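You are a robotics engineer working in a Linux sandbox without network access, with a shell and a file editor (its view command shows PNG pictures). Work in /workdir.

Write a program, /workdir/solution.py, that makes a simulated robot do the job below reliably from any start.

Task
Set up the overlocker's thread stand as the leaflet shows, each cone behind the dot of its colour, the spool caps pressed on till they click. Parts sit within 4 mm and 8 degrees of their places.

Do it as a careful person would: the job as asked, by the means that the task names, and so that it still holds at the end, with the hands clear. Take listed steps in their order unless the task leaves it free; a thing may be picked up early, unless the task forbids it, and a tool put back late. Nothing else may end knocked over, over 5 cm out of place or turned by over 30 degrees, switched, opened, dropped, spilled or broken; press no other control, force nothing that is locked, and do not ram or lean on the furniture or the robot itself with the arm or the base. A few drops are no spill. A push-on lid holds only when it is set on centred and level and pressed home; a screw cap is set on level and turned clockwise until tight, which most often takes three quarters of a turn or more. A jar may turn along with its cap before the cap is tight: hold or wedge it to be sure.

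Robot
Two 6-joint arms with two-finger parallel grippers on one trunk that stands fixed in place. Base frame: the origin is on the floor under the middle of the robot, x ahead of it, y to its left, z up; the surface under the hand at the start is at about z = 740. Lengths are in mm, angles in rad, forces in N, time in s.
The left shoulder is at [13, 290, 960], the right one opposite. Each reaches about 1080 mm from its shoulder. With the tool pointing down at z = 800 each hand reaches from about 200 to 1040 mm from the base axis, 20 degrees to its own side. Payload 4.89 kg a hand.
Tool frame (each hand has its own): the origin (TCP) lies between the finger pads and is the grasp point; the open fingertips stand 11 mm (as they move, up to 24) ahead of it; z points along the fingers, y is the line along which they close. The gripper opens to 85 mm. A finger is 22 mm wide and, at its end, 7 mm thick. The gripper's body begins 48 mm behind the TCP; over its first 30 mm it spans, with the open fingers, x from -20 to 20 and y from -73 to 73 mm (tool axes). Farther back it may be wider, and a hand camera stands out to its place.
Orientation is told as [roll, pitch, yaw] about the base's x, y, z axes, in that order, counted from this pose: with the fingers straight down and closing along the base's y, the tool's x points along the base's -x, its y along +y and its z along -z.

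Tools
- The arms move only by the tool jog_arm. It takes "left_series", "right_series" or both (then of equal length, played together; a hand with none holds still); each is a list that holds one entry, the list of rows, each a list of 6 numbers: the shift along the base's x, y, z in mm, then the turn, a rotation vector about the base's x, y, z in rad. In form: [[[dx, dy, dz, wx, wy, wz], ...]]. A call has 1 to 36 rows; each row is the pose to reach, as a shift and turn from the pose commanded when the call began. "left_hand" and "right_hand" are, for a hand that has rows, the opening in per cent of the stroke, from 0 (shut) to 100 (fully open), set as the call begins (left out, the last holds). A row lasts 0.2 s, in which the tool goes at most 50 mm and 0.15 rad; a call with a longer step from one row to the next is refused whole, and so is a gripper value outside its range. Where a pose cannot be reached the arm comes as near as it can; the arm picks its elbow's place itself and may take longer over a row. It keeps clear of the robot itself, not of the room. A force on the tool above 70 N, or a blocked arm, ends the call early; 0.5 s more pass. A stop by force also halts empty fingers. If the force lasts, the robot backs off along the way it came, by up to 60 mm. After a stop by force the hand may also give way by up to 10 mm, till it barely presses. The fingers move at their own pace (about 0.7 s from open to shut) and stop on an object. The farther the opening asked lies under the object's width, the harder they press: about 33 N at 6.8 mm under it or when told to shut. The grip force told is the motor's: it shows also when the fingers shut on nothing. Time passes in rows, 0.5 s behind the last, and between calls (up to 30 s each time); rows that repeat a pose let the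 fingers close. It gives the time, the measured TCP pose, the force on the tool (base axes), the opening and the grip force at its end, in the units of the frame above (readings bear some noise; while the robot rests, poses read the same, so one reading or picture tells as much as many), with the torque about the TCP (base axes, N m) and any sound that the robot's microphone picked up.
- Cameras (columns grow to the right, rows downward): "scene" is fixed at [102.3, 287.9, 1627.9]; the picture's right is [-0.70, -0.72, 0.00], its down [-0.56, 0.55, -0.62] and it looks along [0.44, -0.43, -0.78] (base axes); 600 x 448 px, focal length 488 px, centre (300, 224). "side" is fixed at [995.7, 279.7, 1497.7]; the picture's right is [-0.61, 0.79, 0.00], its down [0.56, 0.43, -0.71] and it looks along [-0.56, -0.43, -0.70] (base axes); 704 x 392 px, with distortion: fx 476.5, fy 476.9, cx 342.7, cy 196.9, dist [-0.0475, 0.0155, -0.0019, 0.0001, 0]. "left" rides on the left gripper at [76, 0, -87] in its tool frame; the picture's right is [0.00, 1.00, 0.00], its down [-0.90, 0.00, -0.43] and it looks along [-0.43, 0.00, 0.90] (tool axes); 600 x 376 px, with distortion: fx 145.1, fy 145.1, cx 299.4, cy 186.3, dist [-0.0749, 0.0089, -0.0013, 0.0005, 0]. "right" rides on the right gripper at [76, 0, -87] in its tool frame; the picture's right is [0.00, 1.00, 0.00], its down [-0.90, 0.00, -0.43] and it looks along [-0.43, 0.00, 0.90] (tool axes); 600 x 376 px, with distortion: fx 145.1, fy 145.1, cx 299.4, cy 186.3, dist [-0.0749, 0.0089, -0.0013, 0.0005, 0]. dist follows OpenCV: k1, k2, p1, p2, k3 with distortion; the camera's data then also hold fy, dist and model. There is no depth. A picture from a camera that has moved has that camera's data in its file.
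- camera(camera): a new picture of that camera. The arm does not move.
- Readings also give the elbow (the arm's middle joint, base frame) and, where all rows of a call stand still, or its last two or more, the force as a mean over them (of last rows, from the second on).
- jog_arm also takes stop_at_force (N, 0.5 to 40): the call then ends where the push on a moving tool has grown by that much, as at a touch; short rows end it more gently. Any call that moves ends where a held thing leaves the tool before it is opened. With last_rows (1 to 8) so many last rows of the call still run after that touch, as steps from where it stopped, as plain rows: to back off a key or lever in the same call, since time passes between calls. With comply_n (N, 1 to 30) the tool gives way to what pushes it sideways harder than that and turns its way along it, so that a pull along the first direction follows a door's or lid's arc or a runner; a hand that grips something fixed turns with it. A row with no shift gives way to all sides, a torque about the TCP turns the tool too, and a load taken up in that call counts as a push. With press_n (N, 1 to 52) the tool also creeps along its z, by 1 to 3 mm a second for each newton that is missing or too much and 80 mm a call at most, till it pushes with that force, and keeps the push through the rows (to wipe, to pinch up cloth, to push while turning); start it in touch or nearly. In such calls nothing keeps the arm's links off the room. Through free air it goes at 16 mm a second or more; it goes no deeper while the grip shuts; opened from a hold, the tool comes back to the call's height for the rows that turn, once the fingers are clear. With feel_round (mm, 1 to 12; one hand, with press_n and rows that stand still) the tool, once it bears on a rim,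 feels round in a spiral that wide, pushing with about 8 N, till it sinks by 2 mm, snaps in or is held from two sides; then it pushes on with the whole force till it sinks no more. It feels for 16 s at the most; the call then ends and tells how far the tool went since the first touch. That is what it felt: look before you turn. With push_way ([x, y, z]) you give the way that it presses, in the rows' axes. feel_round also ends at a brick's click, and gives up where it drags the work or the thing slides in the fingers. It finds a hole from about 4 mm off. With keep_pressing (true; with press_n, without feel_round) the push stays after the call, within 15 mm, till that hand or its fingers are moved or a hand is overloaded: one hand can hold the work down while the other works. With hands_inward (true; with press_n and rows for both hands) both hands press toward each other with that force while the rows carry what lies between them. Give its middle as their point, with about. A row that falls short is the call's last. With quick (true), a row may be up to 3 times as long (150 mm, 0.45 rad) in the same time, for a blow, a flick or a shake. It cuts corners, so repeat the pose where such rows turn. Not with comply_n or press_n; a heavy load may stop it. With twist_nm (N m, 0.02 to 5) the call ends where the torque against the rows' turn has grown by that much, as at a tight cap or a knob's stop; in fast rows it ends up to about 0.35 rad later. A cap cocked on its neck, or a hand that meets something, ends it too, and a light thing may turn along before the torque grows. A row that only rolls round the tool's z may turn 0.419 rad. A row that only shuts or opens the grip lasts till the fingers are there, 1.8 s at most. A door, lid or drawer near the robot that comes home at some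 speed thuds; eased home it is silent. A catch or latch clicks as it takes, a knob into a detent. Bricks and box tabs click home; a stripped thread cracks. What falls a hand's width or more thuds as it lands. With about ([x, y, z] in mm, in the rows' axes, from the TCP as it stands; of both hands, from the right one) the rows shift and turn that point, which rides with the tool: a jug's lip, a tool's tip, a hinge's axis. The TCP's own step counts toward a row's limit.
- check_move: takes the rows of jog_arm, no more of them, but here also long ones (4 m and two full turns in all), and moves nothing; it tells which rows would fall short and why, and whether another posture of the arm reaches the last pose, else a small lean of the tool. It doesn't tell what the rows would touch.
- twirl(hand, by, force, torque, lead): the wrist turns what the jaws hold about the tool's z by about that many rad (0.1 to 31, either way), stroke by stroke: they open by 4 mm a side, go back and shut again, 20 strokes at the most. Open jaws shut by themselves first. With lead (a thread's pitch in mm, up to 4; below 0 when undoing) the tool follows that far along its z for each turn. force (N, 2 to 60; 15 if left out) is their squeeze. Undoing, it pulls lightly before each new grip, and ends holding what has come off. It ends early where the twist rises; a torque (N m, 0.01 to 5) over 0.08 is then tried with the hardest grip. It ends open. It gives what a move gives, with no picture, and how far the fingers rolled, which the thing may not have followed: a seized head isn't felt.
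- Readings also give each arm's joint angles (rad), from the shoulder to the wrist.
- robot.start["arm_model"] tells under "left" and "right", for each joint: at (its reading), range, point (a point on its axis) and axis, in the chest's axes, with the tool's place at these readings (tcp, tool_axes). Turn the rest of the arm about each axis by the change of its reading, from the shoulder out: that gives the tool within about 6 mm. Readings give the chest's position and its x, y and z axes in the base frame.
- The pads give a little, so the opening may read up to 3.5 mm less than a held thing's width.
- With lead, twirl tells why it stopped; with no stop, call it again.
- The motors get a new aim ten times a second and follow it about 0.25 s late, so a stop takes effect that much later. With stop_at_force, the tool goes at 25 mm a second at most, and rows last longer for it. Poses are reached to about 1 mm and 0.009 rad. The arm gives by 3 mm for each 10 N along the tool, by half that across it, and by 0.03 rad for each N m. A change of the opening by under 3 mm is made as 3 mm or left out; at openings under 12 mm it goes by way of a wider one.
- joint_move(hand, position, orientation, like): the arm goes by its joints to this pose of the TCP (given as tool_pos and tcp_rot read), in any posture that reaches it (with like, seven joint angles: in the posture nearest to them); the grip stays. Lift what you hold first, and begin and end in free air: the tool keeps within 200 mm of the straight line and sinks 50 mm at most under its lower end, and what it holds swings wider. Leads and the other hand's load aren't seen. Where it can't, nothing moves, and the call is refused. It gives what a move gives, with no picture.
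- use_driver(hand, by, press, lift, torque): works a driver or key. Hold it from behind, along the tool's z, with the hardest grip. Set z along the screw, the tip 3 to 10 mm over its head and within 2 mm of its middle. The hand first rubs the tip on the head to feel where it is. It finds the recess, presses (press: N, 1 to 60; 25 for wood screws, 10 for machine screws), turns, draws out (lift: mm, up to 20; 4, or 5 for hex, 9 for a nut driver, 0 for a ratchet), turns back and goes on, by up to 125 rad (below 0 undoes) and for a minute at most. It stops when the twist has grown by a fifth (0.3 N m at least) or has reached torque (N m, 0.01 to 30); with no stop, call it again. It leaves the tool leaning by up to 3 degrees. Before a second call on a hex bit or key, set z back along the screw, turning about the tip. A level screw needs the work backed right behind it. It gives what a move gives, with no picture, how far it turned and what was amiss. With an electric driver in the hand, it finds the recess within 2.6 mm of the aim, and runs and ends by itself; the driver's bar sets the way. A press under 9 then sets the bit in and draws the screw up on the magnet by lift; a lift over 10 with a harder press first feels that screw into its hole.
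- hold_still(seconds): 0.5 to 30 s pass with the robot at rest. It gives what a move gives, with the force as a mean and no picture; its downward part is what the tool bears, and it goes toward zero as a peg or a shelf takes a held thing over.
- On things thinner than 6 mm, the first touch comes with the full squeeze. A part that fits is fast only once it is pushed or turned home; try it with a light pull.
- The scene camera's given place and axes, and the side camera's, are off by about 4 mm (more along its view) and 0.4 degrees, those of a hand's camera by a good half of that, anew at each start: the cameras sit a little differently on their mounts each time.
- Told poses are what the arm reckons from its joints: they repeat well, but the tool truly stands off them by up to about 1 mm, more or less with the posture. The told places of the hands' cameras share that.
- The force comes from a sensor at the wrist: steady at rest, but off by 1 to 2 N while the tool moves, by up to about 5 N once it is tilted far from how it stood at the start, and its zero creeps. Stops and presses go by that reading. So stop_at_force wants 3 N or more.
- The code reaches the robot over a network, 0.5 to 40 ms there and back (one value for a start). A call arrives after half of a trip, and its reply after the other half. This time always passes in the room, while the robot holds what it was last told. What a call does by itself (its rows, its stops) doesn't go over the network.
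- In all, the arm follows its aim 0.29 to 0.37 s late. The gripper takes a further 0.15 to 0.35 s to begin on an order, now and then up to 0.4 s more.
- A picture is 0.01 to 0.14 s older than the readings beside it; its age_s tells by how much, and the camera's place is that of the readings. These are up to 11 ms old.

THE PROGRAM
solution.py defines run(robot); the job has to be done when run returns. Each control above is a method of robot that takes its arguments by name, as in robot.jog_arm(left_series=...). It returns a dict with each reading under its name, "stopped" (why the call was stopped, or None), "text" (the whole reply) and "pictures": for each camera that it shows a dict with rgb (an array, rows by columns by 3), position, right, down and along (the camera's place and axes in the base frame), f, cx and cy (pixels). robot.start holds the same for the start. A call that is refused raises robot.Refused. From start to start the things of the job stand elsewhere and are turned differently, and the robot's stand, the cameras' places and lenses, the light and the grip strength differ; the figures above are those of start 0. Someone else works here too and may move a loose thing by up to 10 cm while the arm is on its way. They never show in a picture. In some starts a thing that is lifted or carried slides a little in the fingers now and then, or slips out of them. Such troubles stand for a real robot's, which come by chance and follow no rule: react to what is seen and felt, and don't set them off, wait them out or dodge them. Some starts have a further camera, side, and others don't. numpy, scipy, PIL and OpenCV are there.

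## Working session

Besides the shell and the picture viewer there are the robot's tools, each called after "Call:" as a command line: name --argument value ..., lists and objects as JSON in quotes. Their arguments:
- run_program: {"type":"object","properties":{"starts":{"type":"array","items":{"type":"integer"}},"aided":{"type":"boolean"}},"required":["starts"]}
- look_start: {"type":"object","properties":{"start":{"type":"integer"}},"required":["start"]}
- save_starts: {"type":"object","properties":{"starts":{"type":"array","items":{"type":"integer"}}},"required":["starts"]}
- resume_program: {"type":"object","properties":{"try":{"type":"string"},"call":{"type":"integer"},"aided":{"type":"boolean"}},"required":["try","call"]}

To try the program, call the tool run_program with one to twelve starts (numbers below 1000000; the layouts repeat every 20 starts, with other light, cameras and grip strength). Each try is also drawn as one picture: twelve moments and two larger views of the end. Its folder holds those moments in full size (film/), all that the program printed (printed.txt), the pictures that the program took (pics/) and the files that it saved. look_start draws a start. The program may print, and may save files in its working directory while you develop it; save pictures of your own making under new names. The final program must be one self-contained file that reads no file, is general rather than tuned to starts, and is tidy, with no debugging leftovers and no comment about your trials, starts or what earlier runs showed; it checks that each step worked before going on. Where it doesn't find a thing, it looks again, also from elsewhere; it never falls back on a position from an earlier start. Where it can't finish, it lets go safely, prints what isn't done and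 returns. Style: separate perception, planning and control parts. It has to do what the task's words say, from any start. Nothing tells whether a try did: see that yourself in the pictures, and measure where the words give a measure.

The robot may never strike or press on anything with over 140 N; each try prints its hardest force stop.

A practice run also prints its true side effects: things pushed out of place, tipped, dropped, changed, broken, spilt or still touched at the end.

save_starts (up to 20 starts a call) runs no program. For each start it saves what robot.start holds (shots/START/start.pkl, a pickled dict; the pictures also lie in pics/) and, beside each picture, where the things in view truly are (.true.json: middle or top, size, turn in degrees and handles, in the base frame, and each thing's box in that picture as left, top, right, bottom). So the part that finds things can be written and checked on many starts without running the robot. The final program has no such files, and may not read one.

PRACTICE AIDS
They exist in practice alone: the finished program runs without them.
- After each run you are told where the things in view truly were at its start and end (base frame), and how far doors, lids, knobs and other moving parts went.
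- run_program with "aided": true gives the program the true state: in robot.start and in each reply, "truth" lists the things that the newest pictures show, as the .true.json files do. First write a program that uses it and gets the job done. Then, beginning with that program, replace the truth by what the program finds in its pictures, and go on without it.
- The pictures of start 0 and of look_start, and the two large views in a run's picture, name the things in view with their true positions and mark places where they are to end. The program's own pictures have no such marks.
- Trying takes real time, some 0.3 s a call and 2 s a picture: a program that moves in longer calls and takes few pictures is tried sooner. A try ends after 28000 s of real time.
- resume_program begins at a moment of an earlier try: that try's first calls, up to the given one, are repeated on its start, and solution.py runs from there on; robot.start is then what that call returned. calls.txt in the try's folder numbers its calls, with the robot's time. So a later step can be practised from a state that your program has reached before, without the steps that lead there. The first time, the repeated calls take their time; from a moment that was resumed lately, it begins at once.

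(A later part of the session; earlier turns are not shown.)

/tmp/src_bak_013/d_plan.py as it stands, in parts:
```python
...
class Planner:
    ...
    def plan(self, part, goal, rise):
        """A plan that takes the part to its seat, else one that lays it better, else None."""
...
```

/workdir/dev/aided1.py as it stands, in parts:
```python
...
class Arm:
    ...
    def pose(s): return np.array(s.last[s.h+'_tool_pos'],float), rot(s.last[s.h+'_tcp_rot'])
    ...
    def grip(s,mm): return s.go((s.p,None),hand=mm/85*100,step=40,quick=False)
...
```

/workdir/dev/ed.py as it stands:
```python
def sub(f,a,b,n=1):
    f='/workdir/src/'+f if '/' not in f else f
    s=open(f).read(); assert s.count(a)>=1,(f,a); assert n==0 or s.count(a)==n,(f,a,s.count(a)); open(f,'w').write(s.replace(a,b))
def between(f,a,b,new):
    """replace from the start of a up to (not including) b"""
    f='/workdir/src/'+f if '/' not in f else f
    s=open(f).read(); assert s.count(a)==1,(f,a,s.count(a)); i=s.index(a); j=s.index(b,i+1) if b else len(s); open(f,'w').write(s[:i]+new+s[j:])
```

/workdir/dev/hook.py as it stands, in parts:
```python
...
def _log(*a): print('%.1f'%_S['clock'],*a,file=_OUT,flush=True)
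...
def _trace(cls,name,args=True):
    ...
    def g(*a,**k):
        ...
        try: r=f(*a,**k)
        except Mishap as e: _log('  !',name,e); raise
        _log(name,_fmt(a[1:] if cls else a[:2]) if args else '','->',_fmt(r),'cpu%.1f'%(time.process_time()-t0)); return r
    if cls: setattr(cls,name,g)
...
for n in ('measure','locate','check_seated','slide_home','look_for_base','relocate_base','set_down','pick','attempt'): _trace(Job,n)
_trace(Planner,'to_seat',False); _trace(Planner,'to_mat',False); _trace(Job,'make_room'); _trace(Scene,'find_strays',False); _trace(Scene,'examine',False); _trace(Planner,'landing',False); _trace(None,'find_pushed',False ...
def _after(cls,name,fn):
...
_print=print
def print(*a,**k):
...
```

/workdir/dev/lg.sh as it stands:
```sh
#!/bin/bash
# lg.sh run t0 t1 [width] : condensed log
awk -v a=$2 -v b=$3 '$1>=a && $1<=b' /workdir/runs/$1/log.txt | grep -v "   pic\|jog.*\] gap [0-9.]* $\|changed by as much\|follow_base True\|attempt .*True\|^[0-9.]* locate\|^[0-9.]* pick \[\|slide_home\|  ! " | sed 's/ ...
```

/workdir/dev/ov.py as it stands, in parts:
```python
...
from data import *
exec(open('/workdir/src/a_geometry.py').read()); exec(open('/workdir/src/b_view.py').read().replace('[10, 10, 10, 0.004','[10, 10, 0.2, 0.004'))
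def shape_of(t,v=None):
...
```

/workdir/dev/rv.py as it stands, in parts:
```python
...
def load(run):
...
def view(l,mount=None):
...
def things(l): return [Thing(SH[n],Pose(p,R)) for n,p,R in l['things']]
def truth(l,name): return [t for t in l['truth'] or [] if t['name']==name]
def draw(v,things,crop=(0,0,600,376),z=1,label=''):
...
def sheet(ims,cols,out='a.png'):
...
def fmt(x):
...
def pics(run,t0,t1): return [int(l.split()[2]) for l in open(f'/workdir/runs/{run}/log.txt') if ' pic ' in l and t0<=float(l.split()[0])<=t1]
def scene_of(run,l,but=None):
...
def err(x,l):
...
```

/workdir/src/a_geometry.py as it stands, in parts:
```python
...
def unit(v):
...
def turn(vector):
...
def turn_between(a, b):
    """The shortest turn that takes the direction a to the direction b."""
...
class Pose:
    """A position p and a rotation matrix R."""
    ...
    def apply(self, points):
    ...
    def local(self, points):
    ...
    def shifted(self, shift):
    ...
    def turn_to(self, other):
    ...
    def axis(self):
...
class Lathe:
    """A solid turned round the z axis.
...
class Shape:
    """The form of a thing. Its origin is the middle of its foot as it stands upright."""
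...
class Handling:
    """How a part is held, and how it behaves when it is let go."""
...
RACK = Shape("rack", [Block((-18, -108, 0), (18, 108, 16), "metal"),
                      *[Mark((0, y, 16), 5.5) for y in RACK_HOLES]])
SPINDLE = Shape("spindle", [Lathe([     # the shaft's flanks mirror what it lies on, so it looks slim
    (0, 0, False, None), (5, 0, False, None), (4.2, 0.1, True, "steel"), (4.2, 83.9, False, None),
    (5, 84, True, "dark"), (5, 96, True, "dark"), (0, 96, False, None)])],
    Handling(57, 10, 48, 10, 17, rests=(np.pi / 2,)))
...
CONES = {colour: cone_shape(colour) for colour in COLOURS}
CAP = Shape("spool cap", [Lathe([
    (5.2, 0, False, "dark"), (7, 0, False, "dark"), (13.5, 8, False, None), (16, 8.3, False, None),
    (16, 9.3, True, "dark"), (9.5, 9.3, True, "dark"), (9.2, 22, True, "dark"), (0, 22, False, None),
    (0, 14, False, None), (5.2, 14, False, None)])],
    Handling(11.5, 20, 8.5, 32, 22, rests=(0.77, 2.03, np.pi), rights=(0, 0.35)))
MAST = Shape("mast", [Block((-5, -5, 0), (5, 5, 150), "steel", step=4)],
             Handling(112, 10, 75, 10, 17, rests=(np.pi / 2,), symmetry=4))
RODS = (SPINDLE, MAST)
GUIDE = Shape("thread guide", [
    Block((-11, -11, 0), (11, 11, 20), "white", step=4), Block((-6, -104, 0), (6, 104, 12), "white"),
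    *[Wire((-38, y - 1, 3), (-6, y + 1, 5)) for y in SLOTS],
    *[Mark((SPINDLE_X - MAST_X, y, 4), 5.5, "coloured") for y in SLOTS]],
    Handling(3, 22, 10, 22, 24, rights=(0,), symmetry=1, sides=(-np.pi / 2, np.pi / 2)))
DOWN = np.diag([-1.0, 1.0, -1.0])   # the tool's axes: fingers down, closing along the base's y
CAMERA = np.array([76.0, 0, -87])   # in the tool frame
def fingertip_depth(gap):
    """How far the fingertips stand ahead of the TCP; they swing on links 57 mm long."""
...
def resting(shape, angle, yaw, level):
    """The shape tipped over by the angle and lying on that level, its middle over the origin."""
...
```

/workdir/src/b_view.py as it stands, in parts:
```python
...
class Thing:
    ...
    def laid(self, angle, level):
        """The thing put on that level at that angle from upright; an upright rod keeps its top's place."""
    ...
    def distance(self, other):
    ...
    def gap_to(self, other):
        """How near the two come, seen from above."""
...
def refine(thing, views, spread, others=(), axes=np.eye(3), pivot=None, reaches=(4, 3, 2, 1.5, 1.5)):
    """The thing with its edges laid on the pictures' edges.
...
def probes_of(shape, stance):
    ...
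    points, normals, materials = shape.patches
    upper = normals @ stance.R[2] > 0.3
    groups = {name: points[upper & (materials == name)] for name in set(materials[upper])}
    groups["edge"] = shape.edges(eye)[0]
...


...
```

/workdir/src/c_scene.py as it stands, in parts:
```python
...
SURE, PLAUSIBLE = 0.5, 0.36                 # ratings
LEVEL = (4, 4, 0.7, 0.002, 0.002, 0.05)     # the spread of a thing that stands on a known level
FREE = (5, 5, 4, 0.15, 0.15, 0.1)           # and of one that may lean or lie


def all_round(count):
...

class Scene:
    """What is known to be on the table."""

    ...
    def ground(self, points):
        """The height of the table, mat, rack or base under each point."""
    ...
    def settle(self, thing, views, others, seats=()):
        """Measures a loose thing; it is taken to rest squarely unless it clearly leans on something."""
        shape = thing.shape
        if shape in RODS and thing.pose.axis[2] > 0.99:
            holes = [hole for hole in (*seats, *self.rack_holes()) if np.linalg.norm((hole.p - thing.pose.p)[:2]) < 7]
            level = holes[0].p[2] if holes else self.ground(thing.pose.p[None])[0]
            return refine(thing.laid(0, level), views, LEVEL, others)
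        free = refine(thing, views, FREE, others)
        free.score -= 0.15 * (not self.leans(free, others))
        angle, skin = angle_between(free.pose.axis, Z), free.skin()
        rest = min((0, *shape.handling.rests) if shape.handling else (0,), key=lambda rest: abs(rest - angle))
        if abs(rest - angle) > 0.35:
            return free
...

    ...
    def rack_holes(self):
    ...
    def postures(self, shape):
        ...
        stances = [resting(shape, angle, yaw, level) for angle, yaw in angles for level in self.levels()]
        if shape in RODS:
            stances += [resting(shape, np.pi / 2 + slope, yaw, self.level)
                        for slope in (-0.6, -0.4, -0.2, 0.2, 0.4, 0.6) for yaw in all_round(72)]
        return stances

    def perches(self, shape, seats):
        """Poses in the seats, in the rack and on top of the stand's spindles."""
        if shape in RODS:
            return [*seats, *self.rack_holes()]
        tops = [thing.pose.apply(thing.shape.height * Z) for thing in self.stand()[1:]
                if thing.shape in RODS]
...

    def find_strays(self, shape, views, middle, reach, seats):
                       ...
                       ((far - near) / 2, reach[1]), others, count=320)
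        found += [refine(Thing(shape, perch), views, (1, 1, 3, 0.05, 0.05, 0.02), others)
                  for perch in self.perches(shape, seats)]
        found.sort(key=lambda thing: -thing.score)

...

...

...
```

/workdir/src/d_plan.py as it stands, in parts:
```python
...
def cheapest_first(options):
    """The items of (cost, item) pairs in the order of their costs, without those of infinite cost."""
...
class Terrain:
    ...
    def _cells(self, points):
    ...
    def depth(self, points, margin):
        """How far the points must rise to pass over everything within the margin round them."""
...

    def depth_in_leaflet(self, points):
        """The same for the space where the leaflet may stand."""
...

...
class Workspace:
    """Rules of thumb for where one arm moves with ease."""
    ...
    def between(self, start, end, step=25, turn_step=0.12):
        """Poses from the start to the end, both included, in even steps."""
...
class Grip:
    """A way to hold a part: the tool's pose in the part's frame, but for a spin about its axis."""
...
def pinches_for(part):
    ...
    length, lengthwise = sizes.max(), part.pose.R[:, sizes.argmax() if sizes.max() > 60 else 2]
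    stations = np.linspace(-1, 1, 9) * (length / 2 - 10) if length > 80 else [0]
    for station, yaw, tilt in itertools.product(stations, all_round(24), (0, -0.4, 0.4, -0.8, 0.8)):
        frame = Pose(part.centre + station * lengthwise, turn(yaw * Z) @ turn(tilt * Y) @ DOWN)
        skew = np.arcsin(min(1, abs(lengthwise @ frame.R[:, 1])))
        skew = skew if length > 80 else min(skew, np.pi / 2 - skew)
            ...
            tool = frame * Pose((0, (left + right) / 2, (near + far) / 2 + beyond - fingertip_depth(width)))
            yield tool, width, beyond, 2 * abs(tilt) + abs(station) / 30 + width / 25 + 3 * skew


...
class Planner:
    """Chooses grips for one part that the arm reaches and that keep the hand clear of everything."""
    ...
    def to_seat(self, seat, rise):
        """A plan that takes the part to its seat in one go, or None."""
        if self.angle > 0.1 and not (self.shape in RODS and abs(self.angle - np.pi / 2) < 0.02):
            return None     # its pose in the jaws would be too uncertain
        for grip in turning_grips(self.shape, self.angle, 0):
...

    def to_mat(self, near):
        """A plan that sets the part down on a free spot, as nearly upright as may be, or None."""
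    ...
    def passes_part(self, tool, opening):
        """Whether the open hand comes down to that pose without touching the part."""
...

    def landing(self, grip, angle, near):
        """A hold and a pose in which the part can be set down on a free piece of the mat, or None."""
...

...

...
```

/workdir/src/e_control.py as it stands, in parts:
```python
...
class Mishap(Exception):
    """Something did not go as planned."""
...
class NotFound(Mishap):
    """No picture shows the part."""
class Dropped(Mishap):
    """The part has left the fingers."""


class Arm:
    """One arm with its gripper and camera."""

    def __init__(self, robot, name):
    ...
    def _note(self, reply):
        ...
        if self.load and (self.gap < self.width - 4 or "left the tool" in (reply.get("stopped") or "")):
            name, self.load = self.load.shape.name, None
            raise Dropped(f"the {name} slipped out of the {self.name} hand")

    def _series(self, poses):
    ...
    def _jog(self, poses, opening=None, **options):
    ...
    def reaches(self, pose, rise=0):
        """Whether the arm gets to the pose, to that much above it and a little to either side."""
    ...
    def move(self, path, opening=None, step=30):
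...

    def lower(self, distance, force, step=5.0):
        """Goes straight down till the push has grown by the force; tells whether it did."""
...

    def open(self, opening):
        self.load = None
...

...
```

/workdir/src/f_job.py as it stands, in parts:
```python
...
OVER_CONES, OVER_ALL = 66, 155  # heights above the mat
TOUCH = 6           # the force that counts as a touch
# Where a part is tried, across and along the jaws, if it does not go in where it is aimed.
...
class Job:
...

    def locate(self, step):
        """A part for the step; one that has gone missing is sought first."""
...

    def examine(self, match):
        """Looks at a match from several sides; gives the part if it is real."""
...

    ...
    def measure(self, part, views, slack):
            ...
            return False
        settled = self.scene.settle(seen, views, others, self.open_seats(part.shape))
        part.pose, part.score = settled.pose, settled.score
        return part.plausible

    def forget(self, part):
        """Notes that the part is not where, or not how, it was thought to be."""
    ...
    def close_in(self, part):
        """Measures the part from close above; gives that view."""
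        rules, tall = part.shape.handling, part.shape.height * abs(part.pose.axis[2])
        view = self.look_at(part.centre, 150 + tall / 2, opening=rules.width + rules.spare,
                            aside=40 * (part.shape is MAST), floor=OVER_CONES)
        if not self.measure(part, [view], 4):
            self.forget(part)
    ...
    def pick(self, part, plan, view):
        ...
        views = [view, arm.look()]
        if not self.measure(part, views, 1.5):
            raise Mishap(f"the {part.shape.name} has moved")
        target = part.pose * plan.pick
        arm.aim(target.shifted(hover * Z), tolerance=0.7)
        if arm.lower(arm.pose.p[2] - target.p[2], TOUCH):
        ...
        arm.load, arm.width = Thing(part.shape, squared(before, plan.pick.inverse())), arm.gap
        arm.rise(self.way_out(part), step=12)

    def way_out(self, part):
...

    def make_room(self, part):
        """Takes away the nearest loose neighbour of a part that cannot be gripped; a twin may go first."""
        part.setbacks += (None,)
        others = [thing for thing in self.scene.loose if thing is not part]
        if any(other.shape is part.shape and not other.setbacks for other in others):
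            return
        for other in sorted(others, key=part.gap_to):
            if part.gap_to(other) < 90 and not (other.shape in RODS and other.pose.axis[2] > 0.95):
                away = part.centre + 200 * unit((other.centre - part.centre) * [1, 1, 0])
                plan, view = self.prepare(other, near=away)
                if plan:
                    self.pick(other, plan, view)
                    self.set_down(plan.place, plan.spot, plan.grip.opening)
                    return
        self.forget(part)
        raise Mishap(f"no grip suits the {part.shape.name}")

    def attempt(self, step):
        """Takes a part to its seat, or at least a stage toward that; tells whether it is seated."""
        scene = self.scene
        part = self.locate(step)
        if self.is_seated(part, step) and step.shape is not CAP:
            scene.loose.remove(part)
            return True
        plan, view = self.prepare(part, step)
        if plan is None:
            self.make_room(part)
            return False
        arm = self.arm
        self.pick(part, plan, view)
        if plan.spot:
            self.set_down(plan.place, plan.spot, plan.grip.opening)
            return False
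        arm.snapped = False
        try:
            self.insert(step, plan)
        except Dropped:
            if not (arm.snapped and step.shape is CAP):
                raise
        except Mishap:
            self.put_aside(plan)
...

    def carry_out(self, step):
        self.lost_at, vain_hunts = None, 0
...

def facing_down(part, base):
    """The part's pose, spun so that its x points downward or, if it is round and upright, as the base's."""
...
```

```bash
cd /workdir && dev/lg.sh 016_start214 1440 1800 200 | grep -v "^[0-9.]* check" | awk '!/ short /||(++n%6==1)' | head -50
```

```text
1441.5 measure [mast@[646.2 141.4 824.1] ax[0 0 100] s0.56 (err [-0.8 1.4 0.1] tilt 0)] -> True
1446.1 measure [mast@[646.1 140.5 824.2] ax[0 0 100] s0.60 (err [-0.9 0.5 0.2] tilt 0)] -> True
1448.9 PRINT FAULT mast row 13 of 18 [611.6, -27.1, 918.3]
1454.2 PRINT mast at +0: the mast slipped out of the left hand
1466.9 find_pushed -> P[645.7 229. 749.4] z[0 0 100] y[0 100 0]
1466.9 find_strays -> [mast@[610.5 -32.9 847.8] ax[0 0 100] s0.69 (err [-0.5 -0.9 -0.2] tilt 0), mast@[753.1 -117.6 745.1] ax[-39 -92 0] s0.20 (err [142.1 -85.6 -102.9] tilt 0)]
1484.3 examine -> mast@[610.8 -32.4 849. ] ax[0 -1 -100] s0.74 (err [-0.2 -0.4 1. ] tilt 0)
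1487.0 measure [mast@[611.3 -24.7 848.2] ax[0 0 100] s0.40 (err [0.3 7.3 0.2] tilt 0)] -> True
1487.0 to_seat -> Plan lean 0.00 above True w 10 give 3.5 spot None
1489.4 measure [mast@[611.2 -24. 848.2] ax[0 0 100] s0.51 (err [0.2 8. 0.2] tilt 0)] -> True
1495.4 measure [mast@[612. -16.3 848.3] ax[0 0 100] s0.57 (err [1. 15.7 0.3] tilt 0)] -> True
1500.9 measure_load [View, mast@[605.5 -59.1 868.1] ax[0 0 100] s0.00 (err [-0.5 15.9 0.1] tilt 0)] -> mast@[605.5 -59.1 868.1] ax[0 0 100] s0.52 (err [-0.5 15.9 0.1] tilt 0)
1506.7 short 18.4 mast@[605.1 -59.6 848.7] ax[1 0 100] s0.00 (err [0.1 15.4 0.7] tilt 0)
1509.6 measure_load [View, mast@[605.5 -59.6 867.9] ax[0 1 100] s0.00 (err [-0.5 16.4 0.9] tilt 0)] -> mast@[605.5 -59.7 867.9] ax[0 1 100] s0.55 (err [-0.5 16.3 0.9] tilt 0)
1540.5 short 18.0 mast@[606.5 -58.4 848.3] ax[0 0 100] s0.00 (err [-0.5 15.6 0.3] tilt 0)
1548.7 measure_load [View, mast@[604.9 -58.1 868.3] ax[1 0 100] s0.00 (err [-0.1 15.9 0.3] tilt 0)] -> mast@[605. -58.1 868.3] ax[0 0 100] s0.53 (err [-0. 15.9 0.3] tilt 0)
1575.8 short 18.1 mast@[604.4 -61.4 848.4] ax[0 0 100] s0.00 (err [-0.6 15.6 0.4] tilt 0)
1594.5 measure_load [View, mast@[605.4 -58.8 868.1] ax[0 0 100] s0.00 (err [-0.6 16.2 0.1] tilt 0)] -> mast@[605.3 -58.8 868.1] ax[0 0 100] s0.52 (err [-0.7 16.2 0.1] tilt 0)
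1608.1 short 18.2 mast@[605.8 -54.4 848.5] ax[0 0 100] s0.00 (err [-0.2 15.6 0.5] tilt 0)
1640.0 short 18.0 mast@[605.1 -53. 848.4] ax[0 0 100] s0.00 (err [-0.9 16. 0.4] tilt 0)
1642.1 landing -> None
1642.1 PRINT mast at +0: the mast does not go into its seat
1657.0 find_pushed -> P[645.6 228.8 749.5] z[0 0 100] y[0 100 0]
1657.0 find_strays -> [mast@[605.8 -69.2 847.8] ax[0 0 100] s0.63 (err [-0.2 -0.2 -0.2] tilt 0), mast@[753.4 -140.3 745.1] ax[1 100 0] s0.37 (err [147.4 -71.3 -102.9] tilt 0), mast@[756.9 -93. 745.1] 
1674.7 examine -> mast@[606. -68.9 849.1] ax[0 0 -100] s0.68 (err [0. 0.1 1.1] tilt 0)
1677.4 measure [mast@[605.8 -70.6 848.4] ax[0 0 100] s0.65 (err [-0.2 -1.6 0.4] tilt 0)] -> True
1677.4 to_seat -> Plan lean 0.00 above True w 10 give 3.5 spot None
1679.6 measure [mast@[605.8 -70.6 848.3] ax[0 0 100] s0.77 (err [-0.2 -1.6 0.3] tilt 0)] -> True
1682.7 measure [mast@[605.9 -70.6 848.4] ax[0 0 100] s0.78 (err [-0.1 -1.6 0.4] tilt 0)] -> True
1687.4 measure_load [View, mast@[605.5 -59.1 868.4] ax[-1 0 100] s0.00 (err [0.5 -2.1 0.4] tilt 0)] -> mast@[605.5 -59.1 868.9] ax[0 0 100] s0.84 (err [0.5 -2.1 0.9] tilt 0)
1699.7 measure [thread guide@[435.4 104.7 758.8] ax[0 0 100] s0.77 (err [0.4 -1.2 -0.2] tilt 0)] -> True
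1699.7 to_seat -> Plan lean 0.00 above True w 22 give 3.5 spot None
1702.4 measure [thread guide@[435.5 104.6 758.9] ax[0 0 100] s0.77 (err [0.5 -1.3 -0.1] tilt 0)] -> True
1705.0 measure [thread guide@[435.6 104.5 759. ] ax[0 0 100] s0.76 (err [0.6 -1.4 0. ] tilt 0)] -> True
1708.5 PRINT FAULT thread guide row 21 of 27 [537.8, -31.0, 942.3]
1715.5 PRINT thread guide at +0: the thread guide slipped out of the left hand
1728.3 find_strays -> [thread guide@[455.9 -27.6 758.4] ax[0 0 100] s0.65 (err [-0.1 -1.3 -0.6] tilt 0)]
1748.2 examine -> thread guide@[456.2 -27.1 759.2] ax[0 0 100] s0.79 (err [0.2 -0.7 0.2] tilt 0)
1751.7 measure [thread guide@[456.4 -27.4 759. ] ax[0 0 100] s0.82 (err [0.4 -1. -0. ] tilt 0)] -> True
1751.7 to_seat -> Plan lean 0.00 above True w 22 give 3.5 spot None
1754.3 measure [thread guide@[456.6 -27.5 759.1] ax[0 0 100] s0.81 (err [0.6 -1.1 0.1] tilt 0)] -> True
1758.2 measure [thread guide@[456.5 -27.6 759.3] ax[0 0 100] s0.81 (err [0.5 -1.2 0.3] tilt 0)] -> True
1766.8 measure_load [View, thread guide@[605.8 -59.1 935.4] ax[0 1 100] s0.00 (err [0.8 -0.8 0.3] tilt 0)] -> thread guide@[605.7 -59.1 935.3] ax[0 1 100] s0.64 (err [0.7 -0.9 0.3] tilt 0)
1778.5 PRINT Not done: spool cap at -96
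1778.5 PRINT done 17/18 clock 1778 136 calls 1054 pics 237 taps {'mast': 25}
```

```bash
cd /workdir && for x in "205 625 665" "205 850 885" "207 680 720" "203 1415 1450"; do set -- $x; echo == $x; dev/lg.sh 016_start$1 $2 $3 170 | grep -v "^[0-9.]* check" | head -7; done
```

```text
== 205 625 665
629.1 short 0.5 cone holder@[538. -71.7 787. ] ax[-1 0 100] s0.00 (err [0. 0.3 1. ] tilt 0)
635.9 measure [cone holder@[426. -230.1 768.5] ax[-34 -8 94] s0.33 (err [-4. -1.1 6.5] tilt 0)] -> False
635.9 PRINT cone holder at -96: the cone holder is no longer there
649.2 find_strays -> [cone holder@[430.4 -229. 762. ] ax[0 0 100] s0.72 (err [0.4 -0. 0. ] tilt 0), cone holder@[561.9 -332.8 761.8] ax[0 0 100] s0.25 (err [131.9 -103.8 
== 205 850 885
858.2 measure [spool cap@[608.8 -319.2 759. ] ax[0 0 100] s0.55 (err [57.8 -79.2 -1. ] tilt 0)] -> False
858.2 PRINT spool cap at +96: the spool cap is no longer there
871.0 find_strays -> [spool cap@[561.6 -336.6 758.9] ax[0 0 -100] s0.70 (err [10.6 -96.6 -1.1] tilt 0)]
== 207 680 720
685.5 set_down [P[-16.6 0. 8.4] z[98 0 -20] y[0 -100 0], P[608.9 -340.1 755.6] z[-30 0 96] y[0 -100 0], 64] -> None
685.5 attempt [cone holder at -96] -> False
692.4 measure [cone holder@[604.5 -339.1 765.3] ax[-27 5 96] s0.28 (err [-3.5 0.9 3.3] tilt 0)] -> False
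692.4 PRINT cone holder at -96: the cone holder is no longer there
705.3 find_strays -> [cone holder@[607.9 -339.9 762.4] ax[0 0 100] s0.65 (err [-0.1 0.1 0.4] tilt 0)]
== 203 1415 1450
1419.5 short 0.6 blue cone@[486.8 -137. 810.8] ax[0 0 100] s0.00 (err [-0.2 -1. 0.8] tilt 0)
1426.5 measure [red cone@[444.5 159.1 783. ] ax[0 0 100] s0.71 (err [51.5 -42.9 1. ] tilt 0)] -> False
1426.5 PRINT red cone at -32: the red cone is no longer there
1439.2 find_strays -> [red cone@[391.3 201.5 782.1] ax[0 0 100] s0.70 (err [-1.7 -0.5 0.1] tilt 0), red cone@[334.4 189.1 782.2] ax[0 0 -100] s0.18 (err [3.4 -5.9 0.2] ti
```

```bash
cd /workdir && python - <<'E'
exec(open('dev/rv.py').read())
run='016_start214'; L=load(run); idx=pics(run,1484.4,1501); print(idx)
ims=[]
for i in idx:
    v=view(L[i]); T=things(L[i]); m=[t for t in T if t.shape is MAST]; print(i,fmt(m[0]),truth(L[i],'square mast'),v.camera.p,v.tool.p)
    ims.append(draw(v,m,(200,40,400,300),3,i))
sheet(ims,4)
E
```

```text
[205, 206, 207, 208]
205 mast@[610.8 -32.4 849. ] ax[  0   1 100] s0.00 [{'name': 'square mast', 'centre': [611.0, -32.0, 848.0], 'size': [10.0, 10.0, 150.0], 'yaw': -91.0, 'tilt': 0, 'foot_top_z': [773.0, 923.0]}] [ 609.7    7.5 1077.2] [610.3 -68.4 986.7]
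206 mast@[611.3 -24.7 848.2] ax[  0   0 100] s0.00 [{'name': 'square mast', 'centre': [611.0, -32.0, 848.0], 'size': [10.0, 10.0, 150.0], 'yaw': -91.0, 'tilt': 0, 'foot_top_z': [773.0, 923.0]}] [ 612.5   50.8 1057.8] [611.5 -25.3 967.4]
207 mast@[611.2 -24.  848.2] ax[  0   0 100] s0.00 [{'name': 'square mast', 'centre': [611.0, -32.0, 848.0], 'size': [10.0, 10.0, 150.0], 'yaw': -91.0, 'tilt': 0, 'foot_top_z': [773.0, 923.0]}] [613.   51.7 999.8] [611.3 -24.2 909.3]
208 mast@[605.5 -59.1 868.1] ax[  0   0 100] s0.00 [{'name': 'square mast', 'centre': [606.0, -75.0, 868.0], 'size': [10.0, 10.0, 150.0], 'yaw': -88.0, 'tilt': 0, 'foot_top_z': [793.0, 943.0]}] [ 603.5    8.2 1019.7] [605.7 -67.2 929.1]
```

View /workdir/pics/a.png

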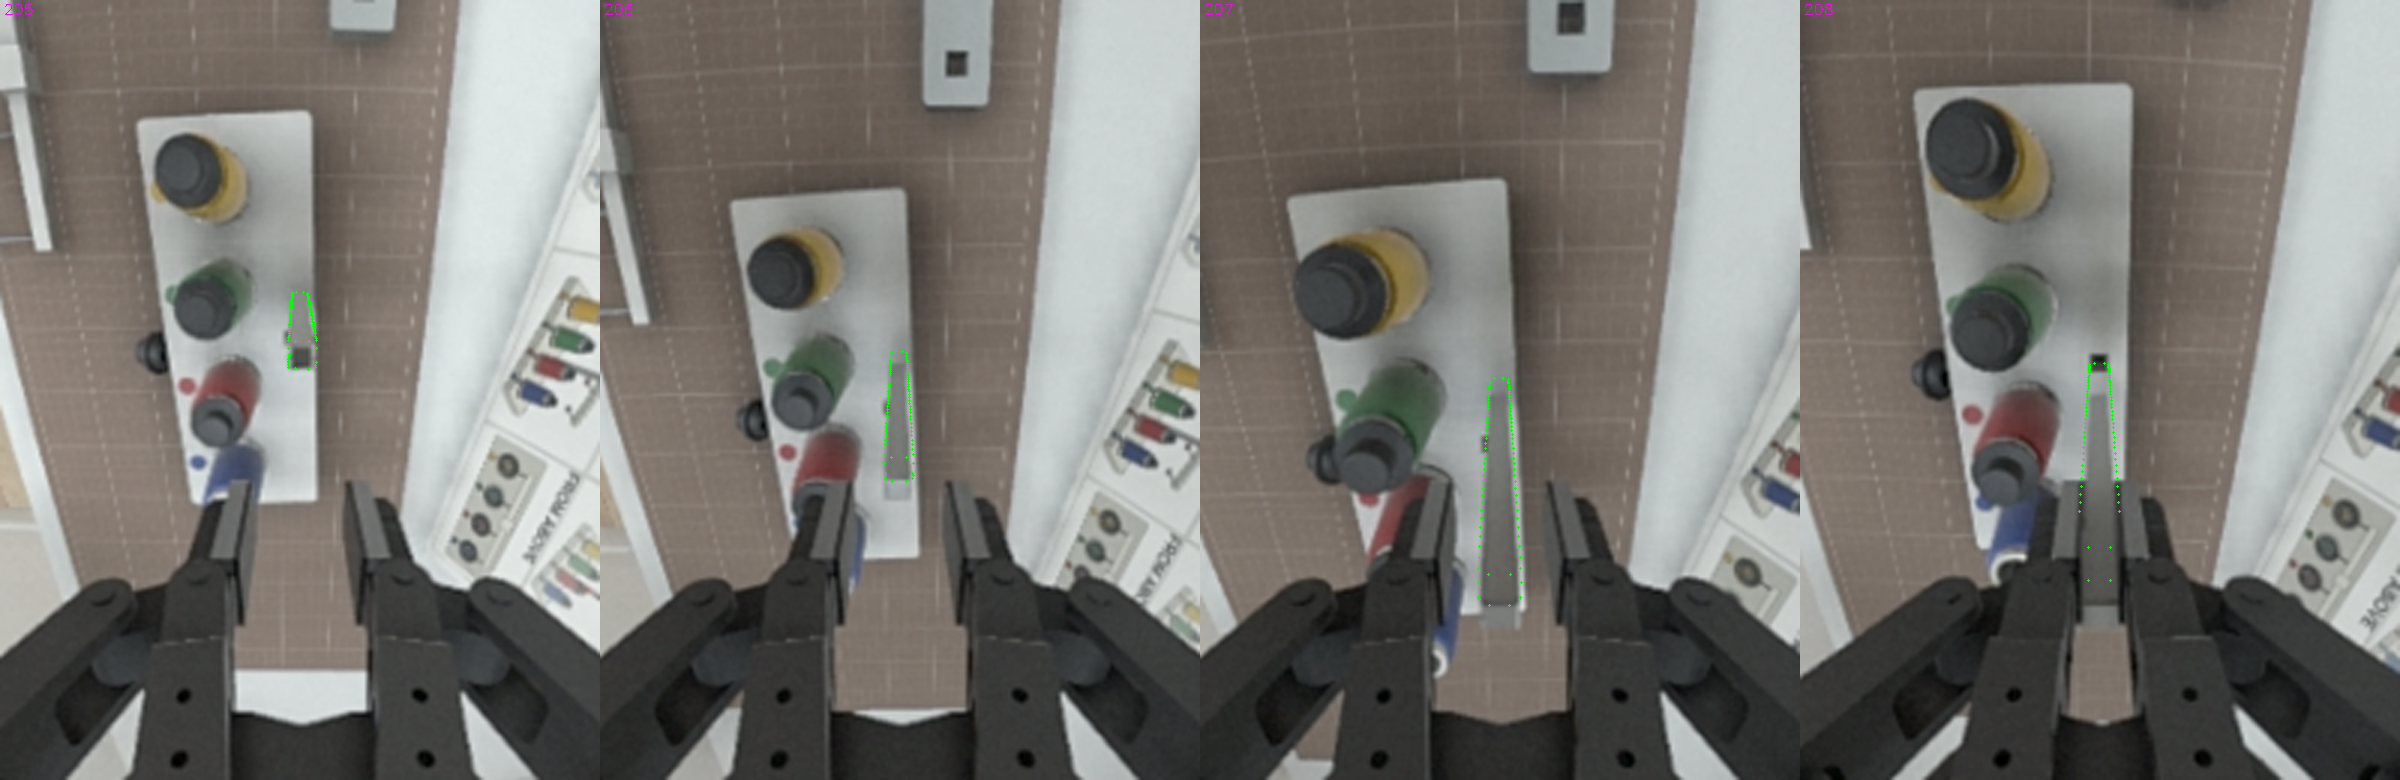

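```bash
cd /workdir && cp -r src /tmp/src_before_017 && python - <<'E'
exec(open('dev/ed.py').read())
between('a_geometry.py','CAP = Shape(','    Handling(11.5','''CAP = Shape("spool cap", [Lathe([
    (6.3, 0, True, "dark"), (8.3, 0, False, "dark"), (11.6, 6.5, False, "dark"), (16, 6.5, True, None),
    (16, 9.5, False, "dark"), (9.5, 9.5, True, "dark"), (9.2, 22, False, "dark"), (0, 22, False, None),
    (0, 14, False, None), (5.2, 14, False, None)])],
''')
# keep the spin
sub('f_job.py','''        settled = self.scene.settle(seen, views, others, self.open_seats(part.shape))
        part.pose, part.score = settled.pose, settled.score
''','''        settled = self.scene.settle(seen, views, others, self.open_seats(part.shape))
        unspun = turn_between(part.pose.axis, settled.pose.axis) @ part.pose.R
        part.pose = Pose(settled.pose.p, unspun) if part.shape.round else settled.pose
        part.score = settled.score
''')
sub('f_job.py','''        if not self.measure(part, views, 1.5):
            raise Mishap(f"the {part.shape.name} has moved")
        target = part.pose * plan.pick
''','''        there = self.measure(part, views, 1.5)
        target = part.pose * plan.pick
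        if not there or np.linalg.norm(arm.pose.turn_to(target)) > 0.2:
            raise Mishap(f"the {part.shape.name} has moved")
''')
# the mast is looked at from the side
sub('f_job.py','''        """Measures the part from close above; gives that view."""
        rules, tall = part.shape.handling, part.shape.height * abs(part.pose.axis[2])
        view = self.look_at(part.centre, 150 + tall / 2, opening=rules.width + rules.spare,
                            aside=40 * (part.shape is MAST), floor=OVER_CONES)
''','''        """Measures the part from close above, a standing mast askance and across the jaws; gives that view."""
        rules, tall = part.shape.handling, part.shape.height * abs(part.pose.axis[2])
        yaw, aside = (0, 40) if tall > 120 else (None, 0)
        view = self.look_at(part.centre, 150 + tall / 2, yaw, 0, rules.width + rules.spare, aside, OVER_CONES)
''')
# probes of standing rods
sub('b_view.py','''    upper = normals @ stance.R[2] > 0.3
''','''    upper = normals @ stance.R[2] > (-0.1 if shape in RODS and stance.axis[2] > 0.9 else 0.3)
''')
# rods leaning in the rack
sub('c_scene.py','''        if shape in RODS and thing.pose.axis[2] > 0.99:
            holes = [hole for hole in (*seats, *self.rack_holes()) if np.linalg.norm((hole.p - thing.pose.p)[:2]) < 7]
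            level = holes[0].p[2] if holes else self.ground(thing.pose.p[None])[0]
            return refine(thing.laid(0, level), views, LEVEL, others)
''','''        holes = [hole for hole in (*seats, *self.rack_holes()) if np.linalg.norm((hole.p - thing.pose.p)[:2]) < 7]
        if shape in RODS and thing.pose.axis[2] > 0.99:
            level = holes[0].p[2] if holes else self.ground(thing.pose.p[None])[0]
            return refine(thing.laid(0, level), views, LEVEL, others)
        if shape in RODS and thing.pose.axis[2] > 0.96 and holes:
            leaning = Pose(holes[0].p, turn_between(thing.pose.axis, unit(thing.centre - holes[0].p)) @ thing.pose.R)
            return refine(Thing(shape, leaning), views, PIVOTING, others, pivot=leaning.p)
''')
sub('c_scene.py','''FREE = (5, 5, 4, 0.15, 0.15, 0.1)           # and of one that may lean or lie
''','''FREE = (5, 5, 4, 0.15, 0.15, 0.1)           # of one that may lean or lie
PIVOTING = (1, 1, 1, 0.05, 0.05, 0.03)      # and of one that is held at one point
''')
sub('c_scene.py','''            return [*seats, *self.rack_holes()]
''','''            leans = [turn(0.19 * np.array([np.cos(way), np.sin(way), 0])) for way in all_round(16)]
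            return [*seats, *[hole * Pose(R=lean) for hole in self.rack_holes() for lean in (np.eye(3), *leans)]]
''')
sub('d_plan.py','''        if self.angle > 0.1 and not (self.shape in RODS and abs(self.angle - np.pi / 2) < 0.02):
''','''        if self.angle > 0.1 and not (self.shape in RODS and (self.angle < 0.28 or abs(self.angle - np.pi / 2) < 0.02)):
''')
sub('f_job.py','''        arm.rise(self.way_out(part), step=12)
''','''        way = part.pose.axis if part.shape in RODS and part.pose.axis[2] > 0.96 else Z
        arm.move([arm.pose.shifted(self.way_out(part) * way)], step=12)
''')
# pinches off the middle
sub('d_plan.py','''    stations = np.linspace(-1, 1, 9) * (length / 2 - 10) if length > 80 else [0]
    for station, yaw, tilt in itertools.product(stations, all_round(24), (0, -0.4, 0.4, -0.8, 0.8)):
        frame = Pose(part.centre + station * lengthwise, turn(yaw * Z) @ turn(tilt * Y) @ DOWN)
''','''    stations = np.linspace(-1, 1, 9) * (length / 2 - 10) if length > 80 else (0, -6, 6)
    for station, yaw, tilt in itertools.product(stations, all_round(24), (0, -0.4, 0.4, -0.8, 0.8)):
        rotation = turn(yaw * Z) @ turn(tilt * Y) @ DOWN
        frame = Pose(part.centre + station * (lengthwise if length > 80 else rotation[:, 0]), rotation)
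''')
sub('d_plan.py','2 * abs(tilt) + abs(station) / 30 + width / 25','2 * abs(tilt) + 4 * abs(station) / length + width / 25')
E
grep -n "lost_at" src/*.py dev/*.py
```

```text
src/f_job.py:52:        self.lost_at = None  # where a part went missing that has not been found again
src/f_job.py:198:        if parts and self.lost_at is None:
src/f_job.py:201:        near = scene.base.pose.p if self.lost_at is None else self.lost_at
src/f_job.py:202:        self.lost_at = None
src/f_job.py:248:        self.lost_at = part.pose.p
src/f_job.py:444:        self.lost_at = seat.p
src/f_job.py:466:        self.lost_at, vain_hunts = None, 0
src/f_job.py:476:                    self.lost_at = self.arm.pose.p
```

```bash
cd /workdir && python - <<'E'
exec(open('dev/ed.py').read())
between('c_scene.py','        holes = [hole for hole in (*seats, *self.rack_holes()) if np.linalg','        free = refine(thing, views, FREE, others)','''        if shape in RODS and thing.pose.axis[2] > 0.96:
            for hole in (*seats, *self.rack_holes()):
                if np.linalg.norm((hole.p - thing.pose.p)[:2]) < 7:
                    return in_hole(thing, hole.p, hole not in seats, views, others)
            if thing.pose.axis[2] > 0.99:
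                return refine(thing.laid(0, self.ground(thing.pose.p[None])[0]), views, LEVEL, others)
''')
sub('c_scene.py','''class Scene:''','''def in_hole(rod, foot, wide, views, others):
    """Measures a rod whose foot is in a hole; in a wide one it may lean against the rim."""
    straight = turn_between(rod.pose.axis, Z) @ rod.pose.R
    start = rod.laid(0, foot[2]) if rod.pose.axis[2] > 0.99 else Thing(rod.shape, Pose(foot, straight))
    upright = refine(start, views, LEVEL, others)
    if upright.score > 0.65 or not wide:
        return upright
    poses = [Pose(foot, turn(0.19 * turn(way * Z) @ X) @ straight) for way in all_round(12)]
    leaning = max((refine(Thing(rod.shape, pose), views, PIVOTING, others, pivot=foot, reaches=(5, 3, 2))
                   for pose in poses), key=lambda fit: fit.score)
    return leaning if leaning.score > max(upright.score + 0.1, PLAUSIBLE) and leaning.pose.axis[2] < 0.99 else upright


class Scene:''')
between('c_scene.py','    def perches(','        tops = [thing.pose','''    def perches(self, seats):
        """Poses in the seats, part way down to them and on top of the stand's rods."""
''')
sub('c_scene.py','''        found += [refine(Thing(shape, perch), views, (1, 1, 3, 0.05, 0.05, 0.02), others)
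                  for perch in self.perches(shape, seats)]
''','''        if shape in RODS:
            found += [self.settle(Thing(shape, hole), views, others, seats) for hole in (*seats, *self.rack_holes())]
        else:
            found += [refine(Thing(shape, perch), views, (1, 1, 3, 0.05, 0.05, 0.02), others)
                      for perch in self.perches(seats)]
''')
E
cat > dev/lean.py <<'E'
exec(open('/workdir/dev/rv.py').read())
n=0; t0=time.time()
for d in sorted(glob.glob('/workdir/runs/01[456]_*')):
    run=os.path.basename(d); L=load(run)
    for l in L:
        T=things(l)
        if RACK not in [t.shape for t in T]: continue
        tool=Pose(*l['pose'])
        for t in T:
            if t.shape not in RODS or t.pose.axis[2]<.99 or l['gap']<20 or l['gap']>30: continue
            if min(np.linalg.norm((t.centre-tool.p)[:2]),np.linalg.norm((t.centre-tool.apply(CAMERA))[:2])-(30 if t.shape is MAST else 0))>14: continue
            sc=scene_of(run,l); t=next((x for x in sc.loose if x.distance(t)<.1),None)
            if t is None: continue
            v=view(l); r=sc.settle(t,[v],sc.things(but=t)); n+=1
            if r.pose.axis[2]<.99 or r.score<.4: print(run,l['tag'],fmt(r),err(r,[l]))
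print(n,time.time()-t0)
E
python dev/lean.py
```

```text
016_start203 50 spindle@[551.5 237.6 796.6] ax[16  8 98] s0.58  err[-1.5  0.6 -0.4] t11
016_start203 121 spindle@[552.1 239.9 795.9] ax[16  9 98] s0.65  err[-0.9  0.9 -1.1] t12
016_start203 122 spindle@[552.7 239.3 795.7] ax[15  7 99] s0.49  err[-0.3  0.3 -1.3] t12
245 36.33091115951538
```

```bash
cd /workdir && python - <<'E'
exec(open('dev/ed.py').read())
# control
sub('e_control.py','''    """The part has left the fingers."""
''','''    """The part has left the fingers."""

    def __init__(self, shape):
        super().__init__(f"the {shape.name} slipped out of the fingers")
        self.shape = shape
''')
sub('e_control.py','''            name, self.load = self.load.shape.name, None
            raise Dropped(f"the {name} slipped out of the {self.name} hand")
''','''            shape, self.load = self.load.shape, None
            raise Dropped(shape)
''')
between('e_control.py','    def lower(','    def open(','''    def feel(self, shift, force, step=5.0):
        """Goes straight by the shift till the push has grown by the force; tells whether it did."""
        shares = np.linspace(0, 1, min(36, int(np.linalg.norm(shift) / step) + 1) + 1)[1:]
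        poses = [self.pose.shifted(share * shift) for share in shares]
        return self._jog(poses, stop_at_force=force) is not None

    def lower(self, distance, force, step=5.0):
        return self.feel(-distance * Z, force, step)

''')
# planning
sub('d_plan.py','''    def depth_in_leaflet(self, points):''','''    def share_blocked(self, points):
        return float((self.tops[self._cells(points)] > points[:, 2]).mean())

    def depth_in_leaflet(self, points):''')
sub('d_plan.py','''    def landing(self, grip, angle, near):''','''    def way_into_open(self, way):
        """How far the part must slide that way to lie in the open, or None if it cannot."""
        skin, terrain = self.part.skin()[::3] + 2 * Z, self.around
        for length in range(30, 220, 10):
            moved = skin + length * way
            off_table = np.any(np.abs(self.scene.mat.pose.local(moved.mean(0))[:2]) > (190, 420))
            if off_table or terrain.share_blocked(moved) > terrain.share_blocked(skin) + 0.03:
                break
            if terrain.depth(moved, 24) <= 0:
                return length
        return None

    def shove(self):
        """Where the shut fingers start to push the part into the open, and by what shift; or None."""
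        part, skin, fist, options = self.part, self.part.skin(), Grip(Pose(), 0, 0), []
        for heading in self.scene.base.pose.yaw + all_round(16):
            way, across = turn(heading * Z)[:, :2].T
            length = self.way_into_open(way)
            behind = ((part.centre - skin) @ way).max() + 14
            for aside, side, tilt in itertools.product((0, -10, 10), (-1, 1), (0, -0.4, 0.4)) if length else ():
                rotation = turn((heading + side * np.pi / 2) * Z) @ turn(tilt * Y) @ DOWN
                tips = part.centre - behind * way + aside * across
                tips[2] = skin[:, 2].min() + 2.5 + 11 * abs(np.sin(tilt))
                tool = Pose(tips - fingertip_depth(0) * rotation[:, 2], rotation)
                cost = max(self.cost(tool.shifted(gone * way), fist, self.around, 60)
                           for gone in range(0, length + 11, 10))
                if cost < np.inf and self.passes_part(tool, 0):
                    options.append((cost + length / 30 + abs(aside) / 10, (tool, (length + 7) * way)))
        return next(((tool, shift) for tool, shift in cheapest_first(options)[:12]
                     if self.reaches(tool, 60) and self.reaches(tool.shifted(shift), 60)), None)

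    def landing(self, grip, angle, near):''')
# job
sub('f_job.py','''        self.lost_at = None  # where a part went missing that has not been found again
''','''        self.missing = {}   # for each shape that has gone astray, where it was last
''')
between('f_job.py','    def locate(self, step):','    def examine(self, match):','''    def locate(self, shape):
        """A part of that shape; whatever has gone astray is sought first."""
        scene = self.scene
        while self.missing:
            part = self.seek(*self.missing.popitem())
            if part and part.shape is shape:
                return part
        parts = [thing for thing in scene.loose if thing.shape is shape] or [self.seek(shape, scene.base.pose.p)]
        if parts[0] is None:
            raise NotFound(f"no {shape.name} was found")
        return min(parts, key=lambda part: (len(part.setbacks), part.pose.axis[2] > 0.8, -part.distance(scene.base)))

    def seek(self, shape, near):
        """Finds one more part of that shape and notes it in the scene; None if there is none."""
        for match in self.hunt(shape, near):
            part = self.examine(match)
            if part:
                self.scene.loose.append(foot_toward(part, near) if shape is MAST else part)
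                return self.scene.loose[-1]
            self.scene.phantoms.append(match)
        return None

''')
sub('f_job.py','        part = self.locate(step)\n','        part = self.locate(step.shape)\n')
sub('f_job.py','        self.lost_at = part.pose.p\n','        self.missing[part.shape] = part.centre\n')
sub('f_job.py','        self.lost_at = seat.p\n','        self.missing[step.shape] = seat.p\n')
between('f_job.py','    def make_room(self, part):','    def attempt(self, step):','''    def make_room(self, part):
        """Frees a part that cannot be gripped: a twin goes first, a neighbour is taken away, or it is pushed."""
        part.setbacks += (None,)
        if any(other.shape is part.shape and not other.setbacks for other in self.scene.loose):
            return
        for other in self.in_the_way(part):
            away = part.centre + 200 * unit((other.centre - part.centre) * [1, 1, 0])
            plan, view = self.prepare(other, near=away)
            if plan:
                self.pick(other, plan, view)
                self.set_down(plan.place, plan.spot, plan.grip.opening)
                return
        self.shove(part)

    def in_the_way(self, part):
        """The part's loose neighbours, the nearest first, if it could be gripped without them."""
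        neighbours = [other for other in self.scene.loose if other is not part and part.gap_to(other) < 90
                      and not (other.shape in RODS and other.pose.axis[2] > 0.95)]
        cleared = copy.copy(self.scene)
        cleared.loose = [thing for thing in self.scene.loose if thing not in neighbours]
        if neighbours and any(Planner(cleared, arm.workspace, lambda *_: True, part).to_mat(part.centre)
                              for arm in (self.left, self.right)):
            return sorted(neighbours, key=part.gap_to)
        return []

    def shove(self, part):
        """Pushes the part into the open with shut fingers."""
        for arm in self.arms_for(part.centre):
            self.use(arm)
            plan = Planner(self.scene, arm.workspace, arm.reaches, part).shove()
            if plan:
                start, shift = plan
                hover = np.ptp(part.skin()[:, 2]) + 25
                self.travel(start.shifted(hover * Z), 0, floor=0)
                arm.aim(start.shifted(hover * Z), tolerance=0.7)
                self.forget(part)
                if arm.lower(hover, TOUCH):
                    arm.rise(2)
                arm.feel(shift, TOUCH)
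                arm.move([arm.pose.shifted(-5 * unit(shift))])
                arm.rise(hover)
                self.missing[part.shape] = arm.pose.p
                return
        self.forget(part)
        raise Mishap(f"no grip suits the {part.shape.name}")

''')
between('f_job.py','    def carry_out(self, step):','def facing_down','''    def recover(self, mishap):
        """Notes what has gone astray and frees the hand."""
        arm = self.arm
        if isinstance(mishap, Dropped):
            self.missing[mishap.shape] = arm.pose.p
        elif arm and arm.load:
            self.missing[arm.load.shape] = arm.pose.p
        for _ in range(2):
            with contextlib.suppress(Mishap):
                return self.free_hand()

    def carry_out(self, step):
        vain_hunts = 0
        for _ in range(ATTEMPTS):
            try:
                if self.attempt(step):
                    step.done = True
                    self.scene.fitted.append((step.shape, step.seat))
                    return
            except SETBACKS as mishap:
                print(f"{step}: {mishap}")
                self.recover(mishap)
                vain_hunts += isinstance(mishap, NotFound)
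                if vain_hunts == 2:
                    return

    def run(self):
        try:
            self.get_to_know_table()
        except SETBACKS as mishap:
            print(f"Not done: the whole stand, because {mishap}")
            return
        # Each step gets a second chance before the guide comes over the cones.
        for step in (*self.steps[:-2] * 2, *self.steps[-2:] * 2):
            if not step.done and (step.needs is None or step.needs.done):
                self.carry_out(step)
        with contextlib.suppress(Mishap):
            self.park()
        for step in self.steps:
            if not step.done:
                print(f"Not done: {step}")


''')
sub('f_job.py','''TOUCH = 6 ''','''SETBACKS = (Mishap, ValueError, LookupError)    # the latter two: a fit to a picture broke down
TOUCH = 6 ''')
E
sed -i "s/_trace(Job,'make_room');/_trace(Job,'make_room'); _trace(Job,'in_the_way'); _trace(Planner,'shove',False);/" dev/hook.py
python - <<'E'
s=open('/workdir/dev/hook.py').read()
s=s.replace("except Mishap as e: _log('  !',name,e); raise","except Mishap as e: _log('  !',name,e); raise\n        except Exception: _log('CRASH',traceback.format_exc()); _print('CRASH',traceback.format_exc()[-600:]); raise")
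open('/workdir/dev/hook.py','w').write(s)
E
cat > dev/shove.py <<'E'
exec(open('/workdir/dev/rv.py').read())
run='016_start214'; L=load(run); l=L[117]; sc=scene_of(run,l)
cap=[t for t in sc.loose if t.shape is CAP and t.pose.axis[2]<.5][0]
W=[Workspace((60,420,960),1),Workspace((60,-420,960),-1)]
def test(part,label):
    for w in W:
        t0=time.time(); P=Planner(sc,w,lambda *a:True,part); m=P.to_mat(part.centre); t1=time.time(); s=P.shove()
        print(label,w.side,'to_mat',m and (m.grip.width,m.grip.lean),'shove',s and (s[0].p,s[0].axis,s[0].R[:,1],s[1]),'%.1f %.1f'%(t1-t0,time.time()-t1))
test(cap,'cap'); sc.loose=[t for t in sc.loose if t is not cap and t.shape is not GUIDE]
B=sc.base.pose
for x,y in ((-57,0),(-57,70),(57,30),(57,-90)):
    r=Thing(SPINDLE,B*resting(SPINDLE,np.pi/2,np.pi/2,0).shifted([x,y,0])); sc.loose.append(r); test(r,f'spindle {x} {y}'); sc.loose.remove(r)
r=Thing(MAST,B*resting(MAST,np.pi/2,np.pi/2,0).shifted([57,0,0])); sc.loose.append(r); test(r,'mast'); sc.loose.remove(r)
r=Thing(CONES['red'],B*resting(CONES['red'],1.64,np.pi/2,0).shifted([-75,0,0])); sc.loose.append(r); test(r,'cone'); sc.loose.remove(r)
r=Thing(MAST,B*resting(MAST,np.pi/2,np.pi/2,24).shifted([22,0,0])); sc.loose.append(r); test(r,'mast on base'); sc.loose.remove(r)
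E
python dev/shove.py
```

```text
cap 1 to_mat (32, 0) shove None 1.1 0.6
cap -1 to_mat (32, 0) shove None 1.0 0.5
spindle -57 0 1 to_mat None shove (array([ 504.8, -124. ,  775.4]), array([ 0.,  0., -1.]), array([-0.,  1.,  0.]), array([ -7.8, 216.9,   0. ])) 0.2 1.2
spindle -57 0 -1 to_mat None shove (array([ 504.8, -124. ,  775.4]), array([ 0.,  0., -1.]), array([-0.,  1.,  0.]), array([ -7.8, 216.9,   0. ])) 0.1 1.1
spindle -57 70 1 to_mat None shove (array([502.3, -54.1, 775.4]), array([ 0.,  0., -1.]), array([-0.,  1.,  0.]), array([ -5.3, 146.9,   0. ])) 0.1 0.8
spindle -57 70 -1 to_mat None shove (array([502.3, -54.1, 775.4]), array([ 0.,  0., -1.]), array([-0.,  1.,  0.]), array([ -5.3, 146.9,   0. ])) 0.1 0.8
spindle 57 30 1 to_mat None shove None 0.1 0.5
spindle 57 30 -1 to_mat None shove None 0.1 0.5
spindle 57 -90 1 to_mat None shove None 0.1 0.7
spindle 57 -90 -1 to_mat None shove None 0.1 0.7
mast 1 to_mat None shove None 0.2 0.5
mast -1 to_mat None shove None 0.1 0.5
cone 1 to_mat (69, 0) shove (array([ 496.3, -110.8,  775.5]), array([ 0.,  0., -1.]), array([-0.,  1.,  0.]), array([ -7.4, 206.9,   0. ])) 0.8 1.4
cone -1 to_mat (69, 0) shove (array([ 496.3, -110.8,  775.5]), array([ 0.,  0., -1.]), array([-0.,  1.,  0.]), array([ -7.4, 206.9,   0. ])) 0.8 1.3
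mast on base 1 to_mat None shove None 0.1 0.5
mast on base -1 to_mat None shove None 0.1 0.5
```

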